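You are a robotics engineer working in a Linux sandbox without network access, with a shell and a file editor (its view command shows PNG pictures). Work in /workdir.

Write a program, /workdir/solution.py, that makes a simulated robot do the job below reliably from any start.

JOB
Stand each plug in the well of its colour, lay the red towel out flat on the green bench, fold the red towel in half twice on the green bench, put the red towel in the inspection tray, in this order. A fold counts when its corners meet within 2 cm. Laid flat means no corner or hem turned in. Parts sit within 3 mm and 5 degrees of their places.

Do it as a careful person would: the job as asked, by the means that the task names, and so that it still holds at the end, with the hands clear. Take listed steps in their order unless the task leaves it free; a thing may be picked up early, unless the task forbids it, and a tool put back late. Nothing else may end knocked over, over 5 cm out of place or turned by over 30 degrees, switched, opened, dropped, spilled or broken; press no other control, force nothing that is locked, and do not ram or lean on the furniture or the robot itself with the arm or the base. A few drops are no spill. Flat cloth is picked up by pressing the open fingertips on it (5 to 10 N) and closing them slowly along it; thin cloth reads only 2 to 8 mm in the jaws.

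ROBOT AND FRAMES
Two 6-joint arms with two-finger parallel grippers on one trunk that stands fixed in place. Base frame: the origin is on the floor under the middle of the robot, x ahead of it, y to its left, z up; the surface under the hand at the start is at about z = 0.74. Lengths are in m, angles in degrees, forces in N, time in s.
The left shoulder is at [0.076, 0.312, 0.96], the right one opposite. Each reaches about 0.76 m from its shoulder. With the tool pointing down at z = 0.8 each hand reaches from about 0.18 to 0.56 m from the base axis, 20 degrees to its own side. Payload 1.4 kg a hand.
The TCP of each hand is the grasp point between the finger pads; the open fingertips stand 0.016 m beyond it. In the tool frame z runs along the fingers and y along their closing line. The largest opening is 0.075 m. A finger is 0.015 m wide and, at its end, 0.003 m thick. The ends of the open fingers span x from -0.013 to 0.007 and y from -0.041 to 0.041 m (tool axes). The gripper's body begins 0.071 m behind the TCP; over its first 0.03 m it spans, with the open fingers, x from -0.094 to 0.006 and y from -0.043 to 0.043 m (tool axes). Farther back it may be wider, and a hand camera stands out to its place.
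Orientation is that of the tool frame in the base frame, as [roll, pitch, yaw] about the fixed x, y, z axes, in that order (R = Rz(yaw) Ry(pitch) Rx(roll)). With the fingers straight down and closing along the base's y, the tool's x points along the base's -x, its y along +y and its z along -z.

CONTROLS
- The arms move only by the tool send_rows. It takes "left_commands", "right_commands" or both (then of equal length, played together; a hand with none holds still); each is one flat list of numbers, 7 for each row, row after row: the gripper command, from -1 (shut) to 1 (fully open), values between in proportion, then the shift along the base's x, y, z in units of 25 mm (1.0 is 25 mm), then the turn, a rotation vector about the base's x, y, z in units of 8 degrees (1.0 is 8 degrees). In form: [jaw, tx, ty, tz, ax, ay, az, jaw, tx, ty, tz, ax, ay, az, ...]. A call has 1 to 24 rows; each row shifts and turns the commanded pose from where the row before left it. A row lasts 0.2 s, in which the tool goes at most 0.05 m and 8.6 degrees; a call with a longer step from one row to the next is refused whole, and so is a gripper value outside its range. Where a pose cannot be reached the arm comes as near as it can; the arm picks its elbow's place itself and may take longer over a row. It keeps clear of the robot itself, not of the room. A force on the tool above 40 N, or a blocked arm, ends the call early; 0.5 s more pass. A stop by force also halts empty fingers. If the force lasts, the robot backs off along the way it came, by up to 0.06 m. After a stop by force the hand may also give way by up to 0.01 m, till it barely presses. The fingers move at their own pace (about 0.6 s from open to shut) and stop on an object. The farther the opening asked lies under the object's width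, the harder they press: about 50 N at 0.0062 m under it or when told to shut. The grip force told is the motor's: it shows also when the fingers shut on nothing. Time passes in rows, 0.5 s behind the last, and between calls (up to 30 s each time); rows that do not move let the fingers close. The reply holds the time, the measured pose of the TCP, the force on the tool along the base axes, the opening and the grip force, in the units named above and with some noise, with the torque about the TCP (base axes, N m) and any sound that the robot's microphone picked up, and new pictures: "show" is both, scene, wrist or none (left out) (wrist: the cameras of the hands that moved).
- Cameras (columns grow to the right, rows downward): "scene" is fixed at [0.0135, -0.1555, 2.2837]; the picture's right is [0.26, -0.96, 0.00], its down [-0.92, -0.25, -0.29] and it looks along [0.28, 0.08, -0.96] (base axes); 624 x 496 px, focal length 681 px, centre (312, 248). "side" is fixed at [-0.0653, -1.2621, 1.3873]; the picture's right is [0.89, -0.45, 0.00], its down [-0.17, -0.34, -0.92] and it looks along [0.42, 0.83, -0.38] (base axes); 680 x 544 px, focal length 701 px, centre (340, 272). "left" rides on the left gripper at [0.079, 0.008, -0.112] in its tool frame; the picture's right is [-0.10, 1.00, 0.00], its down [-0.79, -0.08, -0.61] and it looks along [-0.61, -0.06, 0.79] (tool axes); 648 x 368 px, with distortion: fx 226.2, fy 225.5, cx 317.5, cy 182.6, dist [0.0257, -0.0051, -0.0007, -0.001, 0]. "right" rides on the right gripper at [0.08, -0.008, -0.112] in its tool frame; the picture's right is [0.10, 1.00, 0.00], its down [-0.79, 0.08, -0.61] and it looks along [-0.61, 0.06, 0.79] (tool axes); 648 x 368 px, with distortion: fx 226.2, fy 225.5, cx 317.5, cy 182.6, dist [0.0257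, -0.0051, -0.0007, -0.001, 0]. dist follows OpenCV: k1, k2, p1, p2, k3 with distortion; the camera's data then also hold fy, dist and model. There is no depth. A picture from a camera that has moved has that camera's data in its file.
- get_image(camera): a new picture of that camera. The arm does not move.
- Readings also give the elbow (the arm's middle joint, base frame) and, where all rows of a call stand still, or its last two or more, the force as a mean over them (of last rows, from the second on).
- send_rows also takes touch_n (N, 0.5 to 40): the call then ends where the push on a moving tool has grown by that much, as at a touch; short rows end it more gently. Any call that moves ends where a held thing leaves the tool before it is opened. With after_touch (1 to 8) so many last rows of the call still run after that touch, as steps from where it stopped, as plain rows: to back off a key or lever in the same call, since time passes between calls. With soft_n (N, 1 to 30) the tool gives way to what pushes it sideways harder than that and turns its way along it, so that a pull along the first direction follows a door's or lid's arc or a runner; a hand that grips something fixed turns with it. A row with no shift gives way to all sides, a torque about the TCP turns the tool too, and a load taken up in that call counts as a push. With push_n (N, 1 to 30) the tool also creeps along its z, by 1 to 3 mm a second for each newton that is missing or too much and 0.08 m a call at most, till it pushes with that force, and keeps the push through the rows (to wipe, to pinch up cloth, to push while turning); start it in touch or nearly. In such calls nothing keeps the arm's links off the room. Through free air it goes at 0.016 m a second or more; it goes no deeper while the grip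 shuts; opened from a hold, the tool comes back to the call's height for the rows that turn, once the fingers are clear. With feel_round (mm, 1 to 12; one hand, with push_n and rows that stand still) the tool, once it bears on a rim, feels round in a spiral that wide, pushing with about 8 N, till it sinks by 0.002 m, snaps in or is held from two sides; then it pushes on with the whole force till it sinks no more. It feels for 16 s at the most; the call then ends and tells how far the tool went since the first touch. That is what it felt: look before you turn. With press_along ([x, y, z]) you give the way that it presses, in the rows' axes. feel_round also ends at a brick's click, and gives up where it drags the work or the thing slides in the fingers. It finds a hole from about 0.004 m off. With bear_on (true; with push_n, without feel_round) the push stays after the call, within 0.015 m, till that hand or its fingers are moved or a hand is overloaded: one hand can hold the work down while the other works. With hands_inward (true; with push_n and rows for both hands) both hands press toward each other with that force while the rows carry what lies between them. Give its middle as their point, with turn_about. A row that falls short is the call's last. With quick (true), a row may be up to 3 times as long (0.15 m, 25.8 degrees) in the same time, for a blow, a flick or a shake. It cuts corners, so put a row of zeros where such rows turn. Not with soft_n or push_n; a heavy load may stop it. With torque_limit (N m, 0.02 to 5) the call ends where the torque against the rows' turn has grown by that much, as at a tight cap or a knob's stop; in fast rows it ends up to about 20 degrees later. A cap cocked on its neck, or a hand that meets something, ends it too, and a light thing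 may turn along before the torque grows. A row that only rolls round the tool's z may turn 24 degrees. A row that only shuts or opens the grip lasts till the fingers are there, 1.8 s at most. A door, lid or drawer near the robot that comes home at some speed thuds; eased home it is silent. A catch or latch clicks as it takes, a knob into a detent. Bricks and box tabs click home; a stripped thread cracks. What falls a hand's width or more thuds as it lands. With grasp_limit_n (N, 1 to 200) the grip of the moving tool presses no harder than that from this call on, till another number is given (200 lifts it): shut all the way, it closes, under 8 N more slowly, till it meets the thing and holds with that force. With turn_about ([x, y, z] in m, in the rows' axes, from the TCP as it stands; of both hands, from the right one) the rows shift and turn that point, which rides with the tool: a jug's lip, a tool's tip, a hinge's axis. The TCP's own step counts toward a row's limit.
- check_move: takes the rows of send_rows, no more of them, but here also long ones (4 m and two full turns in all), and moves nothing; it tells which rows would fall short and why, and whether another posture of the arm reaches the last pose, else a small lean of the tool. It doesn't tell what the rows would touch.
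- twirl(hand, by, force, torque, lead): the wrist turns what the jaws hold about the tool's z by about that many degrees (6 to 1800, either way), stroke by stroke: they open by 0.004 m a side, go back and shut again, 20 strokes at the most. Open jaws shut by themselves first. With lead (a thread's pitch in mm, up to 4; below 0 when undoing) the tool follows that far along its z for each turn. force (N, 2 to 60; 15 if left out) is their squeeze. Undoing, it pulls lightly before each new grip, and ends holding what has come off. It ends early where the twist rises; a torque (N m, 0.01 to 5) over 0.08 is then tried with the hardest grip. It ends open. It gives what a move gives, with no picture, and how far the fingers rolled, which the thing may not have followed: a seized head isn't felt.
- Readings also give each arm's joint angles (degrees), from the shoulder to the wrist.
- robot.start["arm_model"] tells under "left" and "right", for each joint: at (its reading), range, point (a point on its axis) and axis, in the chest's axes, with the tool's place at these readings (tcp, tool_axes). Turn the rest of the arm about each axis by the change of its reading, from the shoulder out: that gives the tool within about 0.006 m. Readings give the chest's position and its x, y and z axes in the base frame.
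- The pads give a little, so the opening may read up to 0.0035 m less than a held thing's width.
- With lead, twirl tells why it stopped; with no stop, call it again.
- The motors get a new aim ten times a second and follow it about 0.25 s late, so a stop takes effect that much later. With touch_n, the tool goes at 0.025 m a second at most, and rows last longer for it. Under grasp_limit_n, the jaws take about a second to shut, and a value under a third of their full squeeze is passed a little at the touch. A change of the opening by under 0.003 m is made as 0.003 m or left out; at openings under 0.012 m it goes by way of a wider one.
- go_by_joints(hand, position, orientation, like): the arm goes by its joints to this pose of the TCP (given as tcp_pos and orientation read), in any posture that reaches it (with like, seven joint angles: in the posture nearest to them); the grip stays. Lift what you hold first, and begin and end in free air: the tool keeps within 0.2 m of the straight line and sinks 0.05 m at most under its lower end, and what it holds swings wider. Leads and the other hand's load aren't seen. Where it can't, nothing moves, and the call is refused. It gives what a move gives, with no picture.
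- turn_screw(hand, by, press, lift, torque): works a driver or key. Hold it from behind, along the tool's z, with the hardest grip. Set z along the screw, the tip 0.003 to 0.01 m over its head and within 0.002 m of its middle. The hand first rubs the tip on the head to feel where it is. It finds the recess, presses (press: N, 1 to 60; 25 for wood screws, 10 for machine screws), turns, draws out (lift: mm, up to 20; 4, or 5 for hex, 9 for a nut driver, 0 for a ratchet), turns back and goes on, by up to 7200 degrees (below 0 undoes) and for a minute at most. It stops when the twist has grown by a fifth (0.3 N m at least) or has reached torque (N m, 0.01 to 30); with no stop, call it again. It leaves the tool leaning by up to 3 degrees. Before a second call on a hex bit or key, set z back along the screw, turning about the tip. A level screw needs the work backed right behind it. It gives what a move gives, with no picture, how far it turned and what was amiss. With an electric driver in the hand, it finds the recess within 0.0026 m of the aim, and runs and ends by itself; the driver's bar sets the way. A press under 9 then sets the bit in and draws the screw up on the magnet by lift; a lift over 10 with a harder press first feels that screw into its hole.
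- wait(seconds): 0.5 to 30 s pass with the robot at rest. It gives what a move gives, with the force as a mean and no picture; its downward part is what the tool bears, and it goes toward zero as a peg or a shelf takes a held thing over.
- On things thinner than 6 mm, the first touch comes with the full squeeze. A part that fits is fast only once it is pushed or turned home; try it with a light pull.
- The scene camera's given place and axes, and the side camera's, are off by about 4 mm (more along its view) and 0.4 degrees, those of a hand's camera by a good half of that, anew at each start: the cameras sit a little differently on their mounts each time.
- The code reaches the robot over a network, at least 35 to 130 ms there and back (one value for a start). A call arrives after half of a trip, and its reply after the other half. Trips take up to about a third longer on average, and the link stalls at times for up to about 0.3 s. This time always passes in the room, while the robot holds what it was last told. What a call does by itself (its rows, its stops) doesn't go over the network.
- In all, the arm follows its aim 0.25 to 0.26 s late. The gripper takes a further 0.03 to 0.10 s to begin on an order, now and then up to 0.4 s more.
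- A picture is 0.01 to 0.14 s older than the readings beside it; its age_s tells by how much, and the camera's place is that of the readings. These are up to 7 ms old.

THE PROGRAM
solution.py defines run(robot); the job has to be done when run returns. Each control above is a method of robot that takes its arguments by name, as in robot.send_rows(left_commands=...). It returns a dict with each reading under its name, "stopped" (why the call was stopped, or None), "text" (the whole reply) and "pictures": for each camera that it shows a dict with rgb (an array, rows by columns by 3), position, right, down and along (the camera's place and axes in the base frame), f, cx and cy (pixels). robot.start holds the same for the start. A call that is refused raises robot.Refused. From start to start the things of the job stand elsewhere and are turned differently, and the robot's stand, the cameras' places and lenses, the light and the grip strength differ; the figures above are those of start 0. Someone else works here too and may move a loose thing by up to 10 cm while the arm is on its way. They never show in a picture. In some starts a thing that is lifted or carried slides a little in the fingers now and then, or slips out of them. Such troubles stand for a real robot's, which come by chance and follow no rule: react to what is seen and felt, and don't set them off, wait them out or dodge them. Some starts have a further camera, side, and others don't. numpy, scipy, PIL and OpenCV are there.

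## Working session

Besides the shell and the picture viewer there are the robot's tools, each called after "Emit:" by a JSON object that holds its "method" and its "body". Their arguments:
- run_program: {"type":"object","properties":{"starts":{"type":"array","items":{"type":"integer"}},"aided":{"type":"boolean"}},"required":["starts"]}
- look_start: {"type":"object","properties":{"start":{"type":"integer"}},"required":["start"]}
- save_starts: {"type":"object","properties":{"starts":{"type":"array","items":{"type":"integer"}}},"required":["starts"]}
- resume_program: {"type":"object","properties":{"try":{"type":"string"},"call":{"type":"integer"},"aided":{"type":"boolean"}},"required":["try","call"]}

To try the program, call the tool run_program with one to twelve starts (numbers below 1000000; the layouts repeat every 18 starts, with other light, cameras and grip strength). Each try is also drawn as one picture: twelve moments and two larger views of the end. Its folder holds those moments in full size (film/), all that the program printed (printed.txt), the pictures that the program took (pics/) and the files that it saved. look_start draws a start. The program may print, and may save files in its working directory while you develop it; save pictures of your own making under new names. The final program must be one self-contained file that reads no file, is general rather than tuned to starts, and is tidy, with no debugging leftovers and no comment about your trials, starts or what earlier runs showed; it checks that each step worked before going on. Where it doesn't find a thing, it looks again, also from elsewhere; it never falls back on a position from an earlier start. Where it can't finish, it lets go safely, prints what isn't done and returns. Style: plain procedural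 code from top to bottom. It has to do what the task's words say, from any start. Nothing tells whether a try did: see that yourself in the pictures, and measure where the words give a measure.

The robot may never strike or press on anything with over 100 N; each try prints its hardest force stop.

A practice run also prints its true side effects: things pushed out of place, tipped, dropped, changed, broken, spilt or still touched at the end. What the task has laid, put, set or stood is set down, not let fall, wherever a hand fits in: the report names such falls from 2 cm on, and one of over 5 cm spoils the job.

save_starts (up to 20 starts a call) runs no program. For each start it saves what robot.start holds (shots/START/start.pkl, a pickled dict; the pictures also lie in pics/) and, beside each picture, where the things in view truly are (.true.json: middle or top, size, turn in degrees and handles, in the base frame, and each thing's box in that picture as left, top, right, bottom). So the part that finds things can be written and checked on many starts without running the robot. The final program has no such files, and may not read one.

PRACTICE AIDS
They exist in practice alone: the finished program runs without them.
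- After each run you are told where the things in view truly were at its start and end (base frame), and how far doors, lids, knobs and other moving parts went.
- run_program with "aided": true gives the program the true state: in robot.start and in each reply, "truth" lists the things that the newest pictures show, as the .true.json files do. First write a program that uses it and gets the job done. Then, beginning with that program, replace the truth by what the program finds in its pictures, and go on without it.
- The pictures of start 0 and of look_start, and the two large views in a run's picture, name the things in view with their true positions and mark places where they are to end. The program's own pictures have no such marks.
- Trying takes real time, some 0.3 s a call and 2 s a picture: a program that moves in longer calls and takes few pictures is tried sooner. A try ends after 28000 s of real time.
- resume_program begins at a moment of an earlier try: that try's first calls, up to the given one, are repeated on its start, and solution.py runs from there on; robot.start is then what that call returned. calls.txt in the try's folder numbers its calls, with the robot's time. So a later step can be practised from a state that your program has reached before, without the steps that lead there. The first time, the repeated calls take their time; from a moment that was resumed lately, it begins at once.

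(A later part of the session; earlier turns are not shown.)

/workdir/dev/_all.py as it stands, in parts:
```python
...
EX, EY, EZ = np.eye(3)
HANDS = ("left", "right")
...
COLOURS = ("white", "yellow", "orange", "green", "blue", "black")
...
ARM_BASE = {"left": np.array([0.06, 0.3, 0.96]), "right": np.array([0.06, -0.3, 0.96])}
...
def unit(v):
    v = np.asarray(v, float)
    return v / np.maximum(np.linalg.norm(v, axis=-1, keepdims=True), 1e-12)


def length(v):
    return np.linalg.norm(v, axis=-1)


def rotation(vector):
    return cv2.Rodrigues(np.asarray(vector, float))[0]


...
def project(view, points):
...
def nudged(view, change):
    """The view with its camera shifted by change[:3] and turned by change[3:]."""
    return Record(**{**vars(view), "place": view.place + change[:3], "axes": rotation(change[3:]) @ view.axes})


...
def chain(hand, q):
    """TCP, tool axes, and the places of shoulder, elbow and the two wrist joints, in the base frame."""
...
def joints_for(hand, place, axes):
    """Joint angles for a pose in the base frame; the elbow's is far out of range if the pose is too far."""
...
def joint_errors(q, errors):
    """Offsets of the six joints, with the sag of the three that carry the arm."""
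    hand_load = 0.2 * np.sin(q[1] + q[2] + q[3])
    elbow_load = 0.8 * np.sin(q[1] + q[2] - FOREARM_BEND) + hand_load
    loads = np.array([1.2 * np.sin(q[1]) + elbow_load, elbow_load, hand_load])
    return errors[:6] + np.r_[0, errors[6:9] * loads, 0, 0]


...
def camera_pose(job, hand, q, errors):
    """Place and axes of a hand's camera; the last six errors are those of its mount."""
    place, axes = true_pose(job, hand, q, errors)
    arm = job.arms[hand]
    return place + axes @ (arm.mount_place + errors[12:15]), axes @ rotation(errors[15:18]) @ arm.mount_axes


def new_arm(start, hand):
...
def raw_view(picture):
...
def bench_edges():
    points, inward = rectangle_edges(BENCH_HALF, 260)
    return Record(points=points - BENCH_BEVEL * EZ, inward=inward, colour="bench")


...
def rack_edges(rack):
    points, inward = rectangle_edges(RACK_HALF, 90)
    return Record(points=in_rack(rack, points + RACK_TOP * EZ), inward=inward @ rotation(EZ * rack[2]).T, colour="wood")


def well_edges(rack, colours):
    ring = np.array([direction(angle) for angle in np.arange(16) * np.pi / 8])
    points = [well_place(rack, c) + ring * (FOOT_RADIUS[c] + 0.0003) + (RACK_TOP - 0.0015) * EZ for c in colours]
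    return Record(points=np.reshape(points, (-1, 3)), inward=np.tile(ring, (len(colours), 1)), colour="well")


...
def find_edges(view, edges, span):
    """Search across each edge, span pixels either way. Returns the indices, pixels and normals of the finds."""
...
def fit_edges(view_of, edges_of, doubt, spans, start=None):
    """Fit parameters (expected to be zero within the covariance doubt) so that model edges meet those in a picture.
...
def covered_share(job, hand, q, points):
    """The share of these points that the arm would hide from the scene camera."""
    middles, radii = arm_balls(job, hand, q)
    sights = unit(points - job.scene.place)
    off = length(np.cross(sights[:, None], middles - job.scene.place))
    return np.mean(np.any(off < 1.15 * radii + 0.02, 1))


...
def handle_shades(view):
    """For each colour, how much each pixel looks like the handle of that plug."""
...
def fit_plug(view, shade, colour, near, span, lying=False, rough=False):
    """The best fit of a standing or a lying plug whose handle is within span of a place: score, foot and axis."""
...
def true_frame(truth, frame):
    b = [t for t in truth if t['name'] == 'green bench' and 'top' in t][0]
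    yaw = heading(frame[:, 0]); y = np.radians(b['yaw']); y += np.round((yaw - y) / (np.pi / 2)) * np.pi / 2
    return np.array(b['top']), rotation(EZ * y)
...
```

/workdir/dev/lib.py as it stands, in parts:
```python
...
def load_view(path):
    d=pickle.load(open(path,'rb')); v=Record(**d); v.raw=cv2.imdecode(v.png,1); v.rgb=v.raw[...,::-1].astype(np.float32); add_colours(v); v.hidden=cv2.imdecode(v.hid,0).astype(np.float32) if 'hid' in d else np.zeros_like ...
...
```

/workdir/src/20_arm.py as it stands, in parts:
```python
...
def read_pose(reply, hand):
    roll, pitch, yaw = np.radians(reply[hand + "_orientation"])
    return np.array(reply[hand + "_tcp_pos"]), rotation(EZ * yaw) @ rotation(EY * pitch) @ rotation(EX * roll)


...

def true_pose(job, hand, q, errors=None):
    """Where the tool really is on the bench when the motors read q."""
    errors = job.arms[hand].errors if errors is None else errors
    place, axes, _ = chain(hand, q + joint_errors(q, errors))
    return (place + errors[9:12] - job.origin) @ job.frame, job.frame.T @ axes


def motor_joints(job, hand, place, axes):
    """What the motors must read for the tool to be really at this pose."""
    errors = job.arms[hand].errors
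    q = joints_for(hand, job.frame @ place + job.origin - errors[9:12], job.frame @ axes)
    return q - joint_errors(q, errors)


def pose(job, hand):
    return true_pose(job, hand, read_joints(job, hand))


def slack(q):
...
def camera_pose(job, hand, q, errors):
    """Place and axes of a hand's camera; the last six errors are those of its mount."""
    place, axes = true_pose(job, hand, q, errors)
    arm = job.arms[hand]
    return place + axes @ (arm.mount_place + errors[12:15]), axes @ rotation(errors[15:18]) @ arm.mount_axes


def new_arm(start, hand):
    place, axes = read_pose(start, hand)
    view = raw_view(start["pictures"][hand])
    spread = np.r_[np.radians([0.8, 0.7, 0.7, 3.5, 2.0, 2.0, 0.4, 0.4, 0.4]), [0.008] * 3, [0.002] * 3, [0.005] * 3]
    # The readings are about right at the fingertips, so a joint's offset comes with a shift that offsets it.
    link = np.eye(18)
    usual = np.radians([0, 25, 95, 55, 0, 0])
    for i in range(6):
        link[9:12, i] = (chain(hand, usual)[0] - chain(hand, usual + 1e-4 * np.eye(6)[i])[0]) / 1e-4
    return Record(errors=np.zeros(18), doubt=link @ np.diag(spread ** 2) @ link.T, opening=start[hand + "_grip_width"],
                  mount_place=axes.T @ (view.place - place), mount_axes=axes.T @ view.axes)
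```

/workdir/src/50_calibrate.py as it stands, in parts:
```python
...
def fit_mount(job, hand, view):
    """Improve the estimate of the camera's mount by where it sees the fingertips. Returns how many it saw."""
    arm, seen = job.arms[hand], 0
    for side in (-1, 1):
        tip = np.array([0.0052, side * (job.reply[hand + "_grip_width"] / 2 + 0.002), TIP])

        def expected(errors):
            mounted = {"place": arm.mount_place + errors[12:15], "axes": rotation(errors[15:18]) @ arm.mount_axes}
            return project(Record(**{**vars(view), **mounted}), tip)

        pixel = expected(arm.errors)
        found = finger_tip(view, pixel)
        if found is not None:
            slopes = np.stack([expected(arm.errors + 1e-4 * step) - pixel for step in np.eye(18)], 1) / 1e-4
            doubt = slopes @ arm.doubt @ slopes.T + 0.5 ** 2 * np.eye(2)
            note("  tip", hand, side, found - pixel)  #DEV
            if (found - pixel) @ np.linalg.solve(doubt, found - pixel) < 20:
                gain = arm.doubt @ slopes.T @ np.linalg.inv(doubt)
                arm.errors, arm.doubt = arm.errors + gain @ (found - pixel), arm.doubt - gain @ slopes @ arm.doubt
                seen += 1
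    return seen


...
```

View /workdir/dev/a.png

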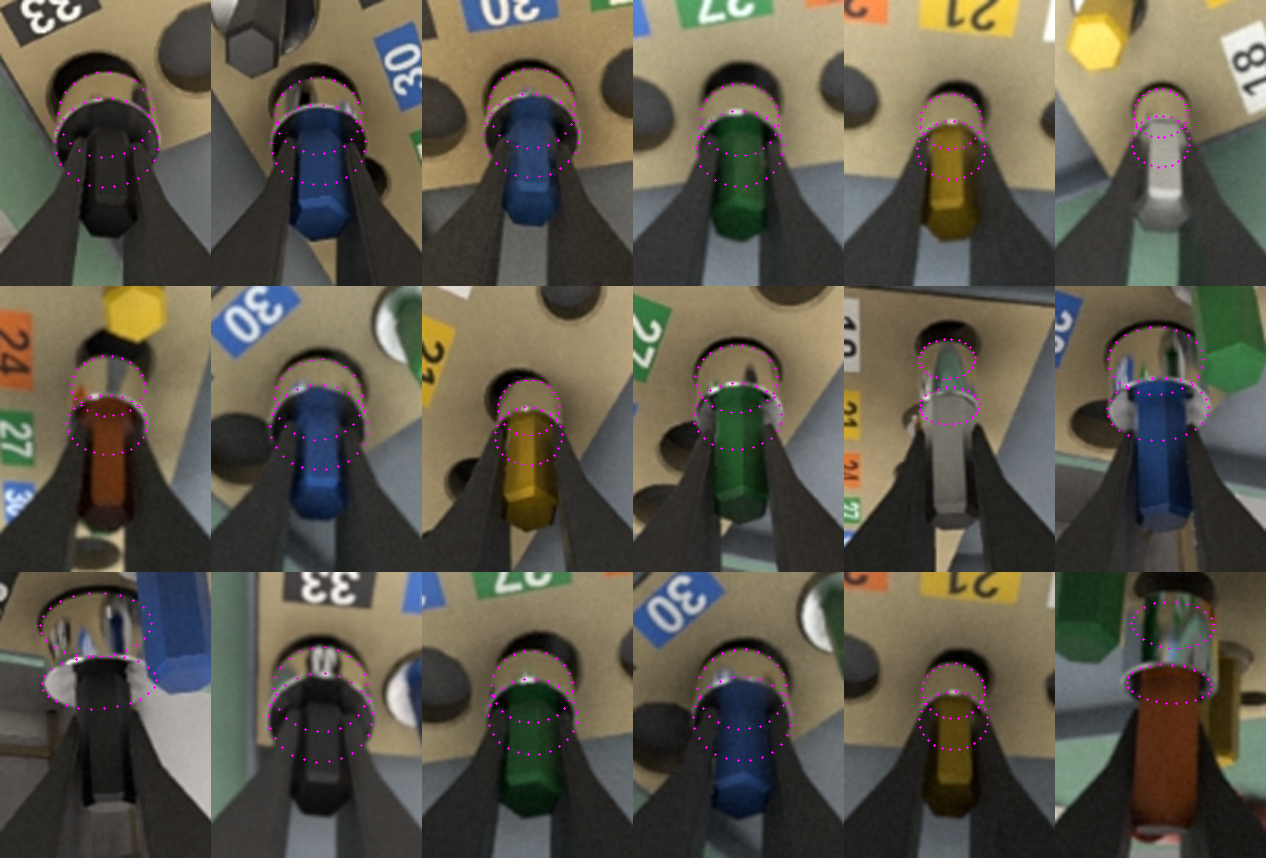

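```bash
cd /workdir/dev; cat > fit5.py <<'E'
from lib import *
rack=np.array([-0.2618,-0.2899,0]); OUT={}
for run in ['006_start0','006_start5','006_start10','006_start12','006_start14','006_start16']:
    d='../runs/'+run; st=pickle.load(open('../shots/%s/start.pkl'%run[9:],'rb'))
    for hand in HANDS:
        arm=new_arm(st,hand); J=sorted(glob.glob(f'{d}/pics/*_{hand}.json'))[1:]; P=sorted(glob.glob(f'{d}/v/*_{hand}.pkl')); obs=[]; seen=[]
        for j,p in zip(J,P):
            c=json.load(open(j)); A=np.stack([c['right'],c['down'],c['along']],1); U,_,Vt=np.linalg.svd(A@arm.mount_axes.T); R=U@Vt; q=joints_for(hand,np.array(c['position'])-R@arm.mount_place,R)
            if any(np.abs(q-s).max()<0.05 for s in seen) or len(obs)>=30: continue
            seen.append(q); v=load_view(p); o,f=true_frame(v.truth0,v.frame)
            es=[bench_edges(),rack_edges(rack)]+[well_edges(rack,[x]) for x in COLOURS]
            ch,_,n=fit_edges(lambda ch:nudged(v,ch),lambda _:es,np.diag([0.004]*3+[0.008]*3)**2,(7,4,2.5)); w=nudged(v,ch)
            F=[find_edges(w,e,2) for e in es]; X=np.vstack([e.points[k[0]] for e,k in zip(es,F)]); px=np.vstack([k[1] for k in F]); nr=np.vstack([k[2] for k in F]); wt=np.ones(len(X))*min(1,np.sqrt(30/max(len(X),1)))
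            sh=handle_shades(v); npl=0
            for t in v.truth:
                if 'plug' in t['name'] and t['tilt']<2 and t['centre'][2]<0.777:
                    col=t['name'].split()[0]; T=(np.array(t['centre'])-o)@f-0.028*EZ
                    if length(T-v.place)>0.35 or unit(T-v.place)@v.axes[:,2]<0.65: continue
                    g=fit_plug(v,sh[col],col,T,0.012)
                    if g.score>0.7:
                        u=project(v,g.foot+0.056*EZ); X=np.vstack([X,[T+0.056*EZ]*2]); px=np.vstack([px,[u,u]]); nr=np.vstack([nr,np.eye(2)]); wt=np.r_[wt,[0.5/np.hypot(0.5,226*0.0006/length(T-v.place))]*2]; npl+=1
            obs.append(dict(q=q,X=X,px=px,nr=nr,wt=wt,place=v.place,axes=v.axes,focal=v.focal,centre=v.centre,dist=v.dist,calls=v.calls,npl=npl,tool=v.tool))
        OUT[run,hand]=(vars(arm),o,f,obs); print(run,hand,len(obs),end='; ')
pickle.dump(OUT,open('obs.pkl','wb'))
E
python3 fit5.py | head -c 1000
cat > fit6.py <<'E'
from lib import *
OUT=pickle.load(open('obs.pkl','rb'))
for (run,hand),(arm,o,f,obs) in OUT.items():
    job=Record(origin=o,frame=f,arms={hand:Record(**arm)}); W=np.linalg.cholesky(np.linalg.inv(arm['doubt'])).T
    def res1(e,ob):
        p,a=camera_pose(job,hand,ob['q'],e); v=Record(**{**ob,'place':p,'axes':a}); return np.sum((project(v,ob['X'])-ob['px'])*ob['nr'],1)*ob['wt']/0.5
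    r=least_squares(lambda e:np.concatenate([res1(e,ob) for ob in obs]+[W@e]),np.zeros(18),loss='soft_l1',x_scale=0.01); e=r.x
    D=np.array([camera_pose(job,hand,ob['q'],e)[0]-ob['place'] for ob in obs])*1000
    print(run[4:],hand[0],'rms %.2f'%(0.5*np.sqrt(np.mean(r.fun**2))),np.degrees(e[:9]).round(2),(e[9:15]*1000).round(1),'online err: mean',D.mean(0).round(1),'max',np.abs(D).max(0).round(1))
E
python3 fit6.py | head -c 4000
```

```text
006_start0 left 8; 006_start0 right 8; 006_start5 left 8; 006_start5 right 8; 006_start10 left 13; 006_start10 right 10; 006_start12 left 22; 006_start12 right 26; 006_start14 left 30; 006_start14 right 13; 006_start16 left 18; 006_start16 right 28; start0 l rms 0.42 [-0.75 -2.7   1.91  0.75 -1.81  0.39  0.78  1.04 -0.09] [14.5 -1.5 -0.3 -0.8 -3.2 -1.2] online err: mean [-0.5 -0.6 -2.1] max [1.7 7.3 4.1]
start0 r rms 0.31 [-0.4  -1.78 -0.01  4.4  -0.11 -1.96  0.61  0.5   1.27] [17.9  3.6 -5.   1.3 -0.7  2.5] online err: mean [-0.6 -0.1 -2.5] max [2.9 1.7 3.2]
start5 l rms 0.46 [-0.15 -2.88  2.75 -1.87 -2.31 -0.05  1.51  0.41  0.52] [  3.5 -11.3  -3.    1.7   4.7  -9.8] online err: mean [-1.1 -1.7 -2.1] max [6.  4.6 4.4]
start5 r rms 0.34 [ 0.6  -1.03 -0.55  3.49  1.43  3.15  0.53 -0.73  4.23] [ 12.5  -2.4 -12.    4.7  -0.4   1.5] online err: mean [-1.  -2.7 -4.7] max [3.5 6.6 6.6]
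start10 l rms 0.57 [ 0.4  -3.35  0.31  3.2   0.78 -3.45  1.49 -0.51  1.24] [ 12.    5.9 -10.8  -0.3  -4.1   1.9] online err: mean [ 1.   2.3 -2.9] max [3.1 5.  6. ]
start10 r rms 0.31 [-0.14 -1.33  0.85 -1.73  0.86  2.13  1.18  0.88  0.21] [  3.    1.2  -9.2  -0.6   4.1 -15.4] online err: mean [ 0.2 -0.5 -4.3] max [4.1 2.7 7.6]
start12 l rms 0.73 [ 0.31 -1.62  2.67 -0.4   1.32  1.94  0.58 -2.66  2.22] [ 2.1 -1.  -7.3  0.6  1.1 -5.1] online err: mean [-0.1  3.1 -3. ] max [2.8 6.1 5. ]
start12 r rms 0.35 [ 0.24 -1.03  0.6  -0.8   1.33  0.68  0.41 -0.54  0.16] [-2.5  1.3 -6.9 -4.  -0.5 -2.7] online err: mean [ 0.6  0.9 -1.3] max [1.6 2.4 2.3]
start14 l rms 0.90 [ 0.45 -1.2   0.85  1.53  1.08 -0.9   0.55 -0.36 -1.35] [ 9.4  4.3 -4.1  1.6  1.5  0.1] online err: mean [-0.4  4.6 -3.5] max [2.7 8.1 6. ]
start14 r rms 0.34 [-0.18 -0.86 -0.09  1.72 -0.54  1.77  0.08  1.62  0.29] [12.3 -0.6 -3.1  1.7  2.  -1.5] online err: mean [-1.6  4.3 -1.8] max [4.1 9.8 4.2]
start16 l rms 0.56 [ 0.07 -0.65 -0.11  3.81 -0.7   0.21  0.24  1.73 -0.28] [22.5 -3.2 -4.2  2.8 -0.2 -5.7] online err: mean [-1.  -2.8 -1.3] max [5.2 6.6 3.5]
start16 r rms 0.44 [-0.5  -1.17  0.12  0.16 -1.48 -1.43  0.61  0.53 -1.01] [ 3.2 -0.6 -4.8 -2.   2.1  1.3] online err: mean [ 0.  -4.6 -3.5] max [4.1 7.8 6.8]
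```

```bash
cd /workdir/dev; cat > fit7.py <<'E'
from lib import *
OUT=pickle.load(open('obs.pkl','rb'))
def campose(arm,hand,o,f,q,e,x,dq):
    tool=chain(hand,q)[1]; g=-EZ
    # gravity moments of the hand about joints 5 and 6
    ax5=rotation(EZ*q[0])@rotation(EY*(q[1]+q[2]+q[3]))@EX
    m5=np.cross(tool[:,2],g)@ax5; m6=np.cross(tool[:,0],g)@tool[:,2]
    qq=q+joint_errors(q,e)+x[2:8]*(q-np.radians([0,25,95,55,0,0]))+np.r_[0,0,0,0,x[8]*m5,x[9]*m6]+x[10:16]*dq
    p,a,_=chain(hand,qq); T=rotation([x[0],x[1],0]); p=ARM_BASE[hand]+T@(p-ARM_BASE[hand]); a=T@a
    p=(p+e[9:12]-o)@f; a=f.T@a
    return p+a@(arm['mount_place']+e[12:15]),a@rotation(e[15:18])@arm['mount_axes']
groups={'none':[], 'tilt':[0,1],'gain':[2,3,4,5,6,7],'wsag':[8,9],'back':[10,11,12,13,14,15]}
for (run,hand),(arm,o,f,obs) in OUT.items():
    if len(obs)<13: continue
    W=np.linalg.cholesky(np.linalg.inv(arm['doubt'])).T; out=[]
    DQ=[np.tanh((ob['q']-(obs[k-1]['q'] if k else ob['q']))/0.05) for k,ob in enumerate(obs)]
    for name,idx in groups.items():
        def res(p):
            e=p[:18]; x=np.zeros(16); x[idx]=p[18:]; R=[W@e,p[18:]/0.02]
            for ob,dq in zip(obs,DQ):
                pl,a=campose(arm,hand,o,f,ob['q'],e,x,dq); v=Record(**{**ob,'place':pl,'axes':a}); R.append(np.sum((project(v,ob['X'])-ob['px'])*ob['nr'],1)*ob['wt']/0.5)
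            return np.concatenate(R)
        r=least_squares(res,np.zeros(18+len(idx)),loss='soft_l1',x_scale=0.01,max_nfev=12)
        out.append('%s %.0f %s'%(name,r.cost,np.degrees(r.x[18:]).round(1).tolist() if idx else ''))
    print(run[4:],hand[0],' | '.join(out),flush=True)
E
timeout 550 python3 fit7.py | head -c 4000
```

```text
start10 l none 462  | tilt 262 [0.1, -1.0] | gain 369 [-0.2, 3.2, 0.3, -0.1, 3.1, -0.4] | wsag 445 [-7.9, 1.3] | back 427 [-0.1, -0.1, -0.1, 0.2, -0.6, 0.0]
start12 l none 845  | tilt 580 [0.2, -0.8] | gain 755 [-0.3, -3.5, -0.5, 0.1, 0.4, -0.3] | wsag 797 [-0.3, 2.4] | back 795 [0.0, -0.1, -0.1, -0.0, 0.1, 0.0]
start12 r none 582  | tilt 552 [0.1, -0.3] | gain 576 [0.0, 0.4, 0.0, 0.2, 0.0, 0.0] | wsag 567 [-0.2, 0.9] | back 528 [0.0, -0.0, -0.0, -0.0, -0.1, -0.1]
start14 l none 2136  | tilt 660 [0.3, -1.1] | gain 1723 [-0.2, -3.3, 0.9, 2.5, 0.5, -0.1] | wsag 2106 [-0.3, 1.7] | back 1947 [0.0, -0.1, 0.0, 0.2, 0.1, -0.1]
start14 r none 385  | tilt 303 [0.1, -1.2] | gain 370 [-0.1, -2.0, 0.1, 0.3, 0.8, -0.1] | wsag 376 [-0.3, 1.1] | back 303 [-0.1, -0.0, -0.0, 0.0, 0.1, -0.0]
start16 l none 530  | tilt 454 [-0.2, -0.6] | gain 527 [-0.4, -0.8, -0.7, -0.1, 0.2, -0.1] | wsag 505 [0.8, 0.8] | back 441 [-0.1, 0.1, 0.0, 0.0, 0.0, -0.1]
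start16 r none 872  | tilt 712 [0.1, -0.6] | gain 827 [-0.1, 0.7, 0.4, 0.4, -0.0, 0.0] | wsag 870 [0.0, 0.4] | back 867 [-0.0, 0.0, -0.0, 0.0, 0.0, 0.0]
```

```bash
cd /workdir; python3 - <<'E'
s=open('src/20_arm.py').read()
old=s[s.index("def true_pose"):s.index("def pose(")]
new='''def true_pose(job, hand, q, errors=None):
    """Where the tool really is on the bench when the motors read q."""
    errors = job.arms[hand].errors if errors is None else errors
    place, axes, _ = chain(hand, q + joint_errors(q, errors))
    tilt = rotation([*errors[18:20], 0.0])
    return (ARM_BASE[hand] + errors[9:12] + tilt @ (place - ARM_BASE[hand]) - job.origin) @ job.frame, job.frame.T @ tilt @ axes


def motor_joints(job, hand, place, axes):
    """What the motors must read for the tool to be really at this pose."""
    errors = job.arms[hand].errors
    tilt = rotation([*errors[18:20], 0.0])
    from_base = job.frame @ place + job.origin - errors[9:12] - ARM_BASE[hand]
    q = joints_for(hand, ARM_BASE[hand] + from_base @ tilt, tilt.T @ job.frame @ axes)
    return q - joint_errors(q - joint_errors(q, errors), errors)


'''
s=s.replace(old,new)
old=s[s.index("def new_arm"):]
new='''def new_arm(start, hand):
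    """The errors of an arm: 6 joint offsets, 3 sags, the shift of its base, shift and turn of its camera, 2 base tilts."""
    place, axes = read_pose(start, hand)
    view = raw_view(start["pictures"][hand])
    spread = np.r_[np.radians([0.8, 0.9, 0.7, 3.5, 2.0, 2.0, 0.6, 0.6, 0.5]), [0.008] * 3, [0.002] * 3, [0.005] * 3, 0.006, 0.014]
    # The readings are about right at the fingertips, so a joint's offset comes with a shift that offsets it.
    link = np.eye(len(spread))
    usual = np.radians([0, 25, 95, 55, 0, 0])
    for i in range(6):
        link[9:12, i] = (chain(hand, usual)[0] - chain(hand, usual + 1e-4 * np.eye(6)[i])[0]) / 1e-4
    return Record(errors=np.zeros(len(spread)), doubt=link @ np.diag(spread ** 2) @ link.T, opening=start[hand + "_grip_width"],
                  mount_place=axes.T @ (view.place - place), mount_axes=axes.T @ view.axes)
'''
s=s.replace(old,new).replace('''camera; the last six errors are those of its mount."""''','''camera."""'''); open('src/20_arm.py','w').write(s)
s=open('src/50_calibrate.py').read()
s=s.replace("for step in np.eye(18)]","for step in np.eye(len(arm.errors))]"); open('src/50_calibrate.py','w').write(s)
E
cd dev; cat > fit8.py <<'E'
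from lib import *
OUT=pickle.load(open('obs.pkl','rb')); E=[]
for (run,hand),(arm,o,f,obs) in OUT.items():
    st=pickle.load(open('../shots/%s/start.pkl'%run[9:],'rb')); A=new_arm(st,hand)
    job=Record(origin=o,frame=f,arms={hand:A}); W=np.linalg.cholesky(np.linalg.inv(A.doubt)).T
    def res1(e,ob):
        p,a=camera_pose(job,hand,ob['q'],e); v=Record(**{**ob,'place':p,'axes':a}); return np.sum((project(v,ob['X'])-ob['px'])*ob['nr'],1)*ob['wt']/0.5
    def fit(ob_): return least_squares(lambda e:np.concatenate([0.4*res1(e,ob) for ob in ob_]+[W@e]),np.zeros(20),loss='soft_l1',x_scale=0.01,max_nfev=15)
    r=fit(obs); e=r.x; E.append(e); e3=fit(obs[:3]).x
    D=np.array([camera_pose(job,hand,ob['q'],e)[0]-camera_pose(job,hand,ob['q'],e3)[0] for ob in obs[3:]])*1000
    print(run[4:],hand[0],'rms %.2f'%(0.5/0.4*np.sqrt(np.mean(r.fun[:-20]**2))),np.degrees(e[:9]).round(1),(e[9:15]*1000).round(0),np.degrees(e[18:]).round(1),'3view err',D.mean(0).round(1),np.abs(D).max(0).round(1),flush=True)
E=np.array(E); print(np.degrees(E.mean(0)).round(2),(E.mean(0)*1000)[9:15]); print(np.degrees(E.std(0)).round(2),(E.std(0)*1000)[9:15])
E
timeout 550 python3 fit8.py | head -c 4000
```

```text
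start0 l rms 0.30 [-0.7  0.8  0.4  1.2 -1.7  0.4  0.2  0.2  0. ] [ 7.  0.  1. -1. -2. -0.] [-0.3 -1.1] 3view err [-0.6 -0.2 -1. ] [2.3 1.6 1.9]
start0 r rms 0.22 [-0.   0.1 -0.5  3.6  0.1 -1.7  0.4  1.   0.1] [15.  2. -4.  1. -2.  1.] [ 0.2 -1. ] 3view err [ 0.8 -0.4 -1.6] [1.4 0.9 2.4]
start5 l rms 0.30 [ 0.   0.3  0.4 -1.3 -1.2  0.1  0.5  1.2  0.3] [ 0. -5.  1.  1.  1. -4.] [ 0.  -1.2] 3view err [ 0.2 -0.2 -0.5] [2.6 2.2 1.6]
start5 r rms 0.24 [ 0.7  0.2 -0.8  2.8  1.5  3.2  0.4  0.1  0.7] [  9.  -3. -11.   1.  -0.  -1.] [ 0.1 -0.8] 3view err [-0.6  0.1 -2.8] [1.1 0.6 4. ]
start10 l rms 0.29 [ 0.3  0.1 -0.6  2.   0.7 -3.6  0.5  0.3  1.6] [ 6.  5. -7. -2. -2. -0.] [-0.  -1.2] 3view err [ 1.2 -0.1 -1.3] [5.6 1.6 3.9]
start10 r rms 0.27 [ 0.1 -0.1  0.3 -0.8  1.   2.3  0.7  0.4  0.2] [  1.   1.  -7.  -1.   2. -10.] [-0.2 -0.6] 3view err [ 1.8  0.  -2.1] [2.7 0.4 5.3]
start12 l rms 0.51 [ 0.4  0.2  0.1 -1.3  1.7  1.9  0.3  0.6  1.1] [-0. -1.  1.  0.  1. -3.] [ 0.2 -0.8] 3view err [-1.7  0.4 -1.6] [6.3 6.1 3.7]
start12 r rms 0.34 [ 0.2 -0.2  0.2 -0.9  1.3  0.7  0.3 -0.3  0.3] [-4.  1. -5. -4. -1. -2.] [ 0.1 -0.3] 3view err [ 1.1 -0.4 -0.3] [2.5 2.  2.2]
start14 l rms 0.51 [ 0.4  0.8  0.1  0.1  1.2 -0.8  0.2  1.   0.8] [ 5.  2.  1. -1.  3. -1.] [ 0.3 -1.1] 3view err [-1.2  0.8 -2.7] [4.2 5.  8.3]
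start14 r rms 0.30 [-0.2  0.3 -0.   1.9 -0.7  1.7  0.1  0.7  0.8] [ 9. -1. -6.  1.  1. -4.] [ 0. -1.] 3view err [-0.7 -0.1 -0. ] [3.2 1.7 0.7]
start16 l rms 0.48 [ 0.1  0.7 -1.1  3.9 -0.7  0.3  0.   2.   0.4] [19. -3. -3.  1.  0. -4.] [-0.2 -0.6] 3view err [-1.3 -1.2 -0.7] [3.7 3.6 2.9]
start16 r rms 0.40 [-0.5 -0.2 -0.2  0.4 -1.5 -1.4  0.4  0.2 -0.2] [ 1. -1. -5. -2.  2.  2.] [ 0.1 -0.6] 3view err [-0.  -1.3 -1. ] [2.2 3.7 7.7]
[ 0.06  0.25 -0.12  0.97  0.13  0.26  0.33  0.61  0.5   0.33 -0.01 -0.21 -0.03  0.02 -0.13 -0.   -0.03 -0.01  0.02 -0.85] [ 5.681 -0.146 -3.718 -0.456  0.329 -2.305]
[0.37 0.35 0.47 1.79 1.18 1.83 0.17 0.6  0.48 0.36 0.15 0.22 0.09 0.09 0.17 0.16 0.11 0.05 0.16 0.26] [6.32  2.61  3.856 1.613 1.605 2.964]
```

```bash
cd /workdir; ls; ls src dev runs; wc -l src/*; cat dev/build.sh
```

```text
__pycache__
dev
pics
runs
shots
solution.py
src
start0
dev:
_all.py
a.png
b.png
base0.py
build.sh
devtools.py
exp_cal.py
exp_p1.py
exp_t1.py
fit0.py
fit1.py
fit2.py
fit3.py
fit4.py
fit5.py
fit6.py
fit7.py
fit8.py
fits.pkl
lib.py
mkset.py
obs.pkl
scenes0.png
scenes1.png
scenes2.png
set.pkl
t1.py
t10.py
t11.py
t12.py
t13.py
t14.py
t15.py
t16.py
t17.py
t18.py
t19.py
t2.py
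t3.py
t4.py
t5.py
t6.py
t7.py
t8.py
t9.py

runs:
002_start0
003_start0
003_start3
003_start9
004_start0
005_start0
005_start5
006_start0
006_start10
006_start12
006_start14
006_start16
006_start5

src:
00_head.py
10_geometry.py
20_arm.py
30_views.py
40_motion.py
50_calibrate.py
55_handles.py
60_plugs.py
62_plug_moves.py
   58 src/00_head.py
  136 src/10_geometry.py
  101 src/20_arm.py
  182 src/30_views.py
  207 src/40_motion.py
  178 src/50_calibrate.py
  128 src/55_handles.py
  100 src/60_plugs.py
  157 src/62_plug_moves.py
 1247 total
#!/bin/bash
# usage: build.sh [experiment.py]   (dev build)   |   build.sh final
cd /workdir
if [ "$1" == "final" ]; then
  cat src/*.py | grep -v '#DEV$' > solution.py
elif [ -n "$1" ]; then
  cat $(ls src/*.py | grep -v 90_) dev/devtools.py dev/$1 > solution.py
else
  cat src/*.py dev/devtools.py > solution.py
fi
python3 -m py_compile solution.py && wc -l solution.py
```

```bash
cd /workdir; cat src/00_head.py src/10_geometry.py src/20_arm.py
```

```text
"""Stand six plugs in their wells, then flatten a towel, fold it twice and lay it in the tray.

All places are kept in the bench frame: origin in the middle of the bench top, x away from
the robot, y to its left, z up. Lengths are in m.
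"""
import itertools
from types import SimpleNamespace as Record

import cv2
import numpy as np
from scipy import ndimage
from scipy.optimize import least_squares

EX, EY, EZ = np.eye(3)
HANDS = ("left", "right")

# The things of the job.
BENCH_Z = 0.74
BENCH_HALF = np.array([0.3497, 0.4593])
BENCH_BEVEL = 0.0012
RACK_TOP = 0.024
RACK_HALF = np.array([0.0385, 0.1203])
WELLS_MIDDLE = np.array([0.0078, 0.0019, 0.0])
WELL_PITCH = 0.040
WELL_FLOOR = 0.008
TRAY_FLOOR = 0.004
TRAY_AHEAD = 0.161
TRAY_HALF = 0.119
COLOURS = ("white", "yellow", "orange", "green", "blue", "black")
FOOT_RADIUS = {colour: 0.009 + 0.0015 * i for i, colour in enumerate(COLOURS)}
FOOT_TOP = 0.020
PLUG_TOP = 0.056
HANDLE_RADIUS = 0.0072
TOWEL_SIDE = 0.30

# The robot.
ARM_BASE = {"left": np.array([0.06, 0.3, 0.96]), "right": np.array([0.06, -0.3, 0.96])}
SHOULDER_OUT, UPPER_ARM, FOREARM, WRIST = 0.02, 0.264, 0.2523, 0.074
FOREARM_BEND = np.radians(13.76)
TCP_FROM_WRIST = np.array([0.044, 0.0, 0.1665])
JOINT_RANGE = np.radians([[-148, 148], [-88, 118], [22, 175], [-88, 88], [-88, 88], [-118, 118]])
FULL_OPEN = 0.075
TIP = 0.016

# Handling the plugs.
GRIP_HEIGHT = 0.045
PLUG_OPENING = 0.030
CARRY_RISE = 0.09
RELAY_COST = 3.0
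TOUCH = 12.0

# The map of the bench: x down the rows, y along the columns.
CELL = 0.002
MAP_HALF = BENCH_HALF + 0.10


class Trouble(Exception):
    """A step of the job could not be done."""


# ---------------------------------------------------------------- geometry

def unit(v):
    v = np.asarray(v, float)
    return v / np.maximum(np.linalg.norm(v, axis=-1, keepdims=True), 1e-12)


def length(v):
    return np.linalg.norm(v, axis=-1)


def rotation(vector):
    return cv2.Rodrigues(np.asarray(vector, float))[0]


def rotation_vector(matrix):
    return cv2.Rodrigues(np.ascontiguousarray(matrix))[0].ravel()


def at_height(xy, z):
    xy = np.asarray(xy, float)[..., :2]
    return np.concatenate([xy, np.full(xy.shape[:-1] + (1,), z)], -1)


def heading(v):
    return np.arctan2(v[1], v[0])


def direction(angle):
    return np.array([np.cos(angle), np.sin(angle), 0.0])


def tool_axes(yaw, lean=0.0, toward=None):
    """Fingers down with the camera behind them as seen along yaw, then leant so that
    the fingers point toward a heading (by default toward yaw)."""
    toward = yaw if toward is None else toward
    return rotation(np.cross(direction(toward), EZ) * lean) @ rotation(EZ * yaw) @ np.diag([-1.0, 1.0, -1.0])


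def project(view, points):
    local = (np.asarray(points, float) - view.place) @ view.axes
    x, y = np.moveaxis(local[..., :2] / np.maximum(local[..., 2:], 1e-4), -1, 0)
    k1, k2, p1, p2, k3 = view.dist
    r2 = np.minimum(x * x + y * y, 4.0)
    gain = 1 + k1 * r2 + k2 * r2 ** 2 + k3 * r2 ** 3
    bent = [x * gain + 2 * p1 * x * y + p2 * (r2 + 2 * x * x), y * gain + p1 * (r2 + 2 * y * y) + 2 * p2 * x * y]
    return np.stack(bent, -1) * view.focal + view.centre


def rays(view, pixels):
    pixels = np.asarray(pixels, float)
    lens = np.array([[view.focal[0], 0, view.centre[0]], [0, view.focal[1], view.centre[1]], [0, 0, 1]])
    flat = cv2.undistortPoints(pixels.reshape(-1, 1, 2), lens, view.dist).reshape(pixels.shape)
    return unit(at_height(flat, 1.0) @ view.axes.T)


def on_plane(view, pixels, z=0.0):
    ray = rays(view, pixels)
    return view.place + ray * ((z - view.place[2]) / np.minimum(ray[..., 2:], -1e-3))


def in_picture(view, pixels, border=1):
    height, width = view.rgb.shape[:2]
    return np.all((pixels >= border) & (pixels <= np.array([width, height]) - 1 - border), -1)


def sample(image, pixels):
    """Values of an image between its pixels."""
    pixels = np.asarray(pixels, np.float32)
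    flat = pixels.reshape(-1, 2)
    flat = np.vstack([flat, np.zeros((-len(flat) % 256, 2), np.float32)]).reshape(-1, 256, 2)
    values = cv2.remap(image.astype(np.float32, copy=False), flat, None, cv2.INTER_LINEAR,
                       borderMode=cv2.BORDER_REPLICATE)
    return values.reshape((-1,) + image.shape[2:])[:pixels.size // 2].reshape(pixels.shape[:-1] + image.shape[2:])


def shape_mask(view, corners):
    """The pixels that a convex shape covers."""
    points = np.vstack([np.linspace(a, b, 12) for a, b in itertools.combinations(corners, 2)])
    points = points[unit(points - view.place) @ view.axes[:, 2] > 0.45]
    mask = np.zeros(view.light.shape, np.uint8)
    if len(points) > 2:
        cv2.fillConvexPoly(mask, cv2.convexHull(np.round(project(view, points)).astype(np.int32)), 1)
    return mask > 0


def nudged(view, change):
    """The view with its camera shifted by change[:3] and turned by change[3:]."""
    return Record(**{**vars(view), "place": view.place + change[:3], "axes": rotation(change[3:]) @ view.axes})


def map_points(z=0.0):
    x, y = (np.arange(-half, half, CELL) + CELL / 2 for half in MAP_HALF)
    return at_height(np.stack(np.meshgrid(x, y, indexing="ij"), -1), z)


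def map_place(cells):
    return (np.asarray(cells, float) + 0.5) * CELL - MAP_HALF


def map_value(chart, points):
    cells = (np.asarray(points, float)[..., :2] + MAP_HALF) / CELL - 0.5
    return sample(chart, cells[..., ::-1])


def top_view(view, image, z=0.0):
    """An image of this view, laid out on the map at height z; zero where the view ends."""
    pixels = project(view, map_points(z)).astype(np.float32)
    return cv2.remap(image.astype(np.float32), pixels, None, cv2.INTER_LINEAR)


def blobs(mask):
    """The connected parts of a mask, largest first."""
    count, labels, stats, _ = cv2.connectedComponentsWithStats(mask.astype(np.uint8))
    order = 1 + np.argsort(-stats[1:, cv2.CC_STAT_AREA])
    return [labels == i for i in order[:12]]


def disc(radius):
    return cv2.getStructuringElement(cv2.MORPH_ELLIPSE, (2 * radius + 1, 2 * radius + 1))


def grown(mask, radius):
    return cv2.dilate(mask.astype(np.uint8), disc(radius)) > 0


def shrunk(mask, radius):
    return cv2.erode(mask.astype(np.uint8), disc(radius)) > 0


def bounding_rectangle(points):
    """Middle, short and long side, and the heading of the short side."""
    middle, (a, b), angle = cv2.minAreaRect(np.asarray(points, np.float32)[:, :2] * 1000)
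    return np.array(middle) / 1000, min(a, b) / 1000, max(a, b) / 1000, np.radians(angle + (0 if a < b else 90))


# ---------------------------------------------------------------- the arm and its errors

def chain(hand, q):
    """TCP, tool axes, and the places of shoulder, elbow and the two wrist joints, in the base frame."""
    axes = rotation(EZ * q[0])
    shoulder = ARM_BASE[hand] + SHOULDER_OUT * axes[:, 0]
    along = lambda angle: np.sin(angle) * axes[:, 0] + np.cos(angle) * EZ
    elbow = shoulder + UPPER_ARM * along(q[1])
    wrist = elbow + FOREARM * along(q[1] + q[2] - FOREARM_BEND)
    cuff = wrist + WRIST * along(q[1] + q[2] + q[3])
    tool = axes @ rotation(EY * (q[1] + q[2] + q[3])) @ rotation(EX * q[4]) @ rotation(EZ * q[5])
    return cuff + tool @ TCP_FROM_WRIST, tool, np.array([shoulder, elbow, wrist, cuff])


def joints_for(hand, place, axes):
    """Joint angles for a pose in the base frame; the elbow's is far out of range if the pose is too far."""
    cuff = place - axes @ TCP_FROM_WRIST - ARM_BASE[hand]
    turn = heading(cuff)
    local = rotation(-EZ * turn) @ axes
    pitch = np.arctan2(local[0, 2], local[2, 2]) % (2 * np.pi)
    out = length(cuff[:2]) - SHOULDER_OUT - WRIST * np.sin(pitch)
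    up = cuff[2] - WRIST * np.cos(pitch)
    cosine = (out ** 2 + up ** 2 - UPPER_ARM ** 2 - FOREARM ** 2) / (2 * UPPER_ARM * FOREARM)
    bend = np.arccos(np.clip(cosine, -1, 1)) - 3 * max(cosine - 1, 0)
    lift = np.arctan2(out, up) - np.arctan2(FOREARM * np.sin(bend), UPPER_ARM + FOREARM * np.cos(bend))
    return np.array([turn, lift, bend + FOREARM_BEND, pitch - lift - bend - FOREARM_BEND,
                     -np.arcsin(np.clip(local[1, 2], -1, 1)), np.arctan2(local[1, 0], local[1, 1])])


def read_pose(reply, hand):
    roll, pitch, yaw = np.radians(reply[hand + "_orientation"])
    return np.array(reply[hand + "_tcp_pos"]), rotation(EZ * yaw) @ rotation(EY * pitch) @ rotation(EX * roll)


def read_joints(job, hand):
    return joints_for(hand, *read_pose(job.reply, hand))


def joint_errors(q, errors):
    """Offsets of the six joints, with the sag of the three that carry the arm."""
    hand_load = 0.2 * np.sin(q[1] + q[2] + q[3])
    elbow_load = 0.8 * np.sin(q[1] + q[2] - FOREARM_BEND) + hand_load
    loads = np.array([1.2 * np.sin(q[1]) + elbow_load, elbow_load, hand_load])
    return errors[:6] + np.r_[0, errors[6:9] * loads, 0, 0]


def true_pose(job, hand, q, errors=None):
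    """Where the tool really is on the bench when the motors read q."""
    errors = job.arms[hand].errors if errors is None else errors
    place, axes, _ = chain(hand, q + joint_errors(q, errors))
    tilt = rotation([*errors[18:20], 0.0])
    return (ARM_BASE[hand] + errors[9:12] + tilt @ (place - ARM_BASE[hand]) - job.origin) @ job.frame, job.frame.T @ tilt @ axes


def motor_joints(job, hand, place, axes):
    """What the motors must read for the tool to be really at this pose."""
    errors = job.arms[hand].errors
    tilt = rotation([*errors[18:20], 0.0])
    from_base = job.frame @ place + job.origin - errors[9:12] - ARM_BASE[hand]
    q = joints_for(hand, ARM_BASE[hand] + from_base @ tilt, tilt.T @ job.frame @ axes)
    return q - joint_errors(q - joint_errors(q, errors), errors)


def pose(job, hand):
    return true_pose(job, hand, read_joints(job, hand))


def slack(q):
    """Degrees left to the nearest end of a joint's range."""
    return np.degrees(np.minimum(q - JOINT_RANGE[:, 0], JOINT_RANGE[:, 1] - q).min())


def reach(job, hand, place, axes):
    return slack(motor_joints(job, hand, np.asarray(place, float), axes))


def arm_base(job, hand):
    return (ARM_BASE[hand] - job.origin) @ job.frame


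def camera_pose(job, hand, q, errors):
    """Place and axes of a hand's camera."""
    place, axes = true_pose(job, hand, q, errors)
    arm = job.arms[hand]
    return place + axes @ (arm.mount_place + errors[12:15]), axes @ rotation(errors[15:18]) @ arm.mount_axes


def new_arm(start, hand):
    """The errors of an arm: 6 joint offsets, 3 sags, the shift of its base, shift and turn of its camera, 2 base tilts."""
    place, axes = read_pose(start, hand)
    view = raw_view(start["pictures"][hand])
    spread = np.r_[np.radians([0.8, 0.9, 0.7, 3.5, 2.0, 2.0, 0.6, 0.6, 0.5]), [0.008] * 3, [0.002] * 3, [0.005] * 3, 0.006, 0.014]
    # The readings are about right at the fingertips, so a joint's offset comes with a shift that offsets it.
    link = np.eye(len(spread))
    usual = np.radians([0, 25, 95, 55, 0, 0])
    for i in range(6):
        link[9:12, i] = (chain(hand, usual)[0] - chain(hand, usual + 1e-4 * np.eye(6)[i])[0]) / 1e-4
    return Record(errors=np.zeros(len(spread)), doubt=link @ np.diag(spread ** 2) @ link.T, opening=start[hand + "_grip_width"],
                  mount_place=axes.T @ (view.place - place), mount_axes=axes.T @ view.axes)
```

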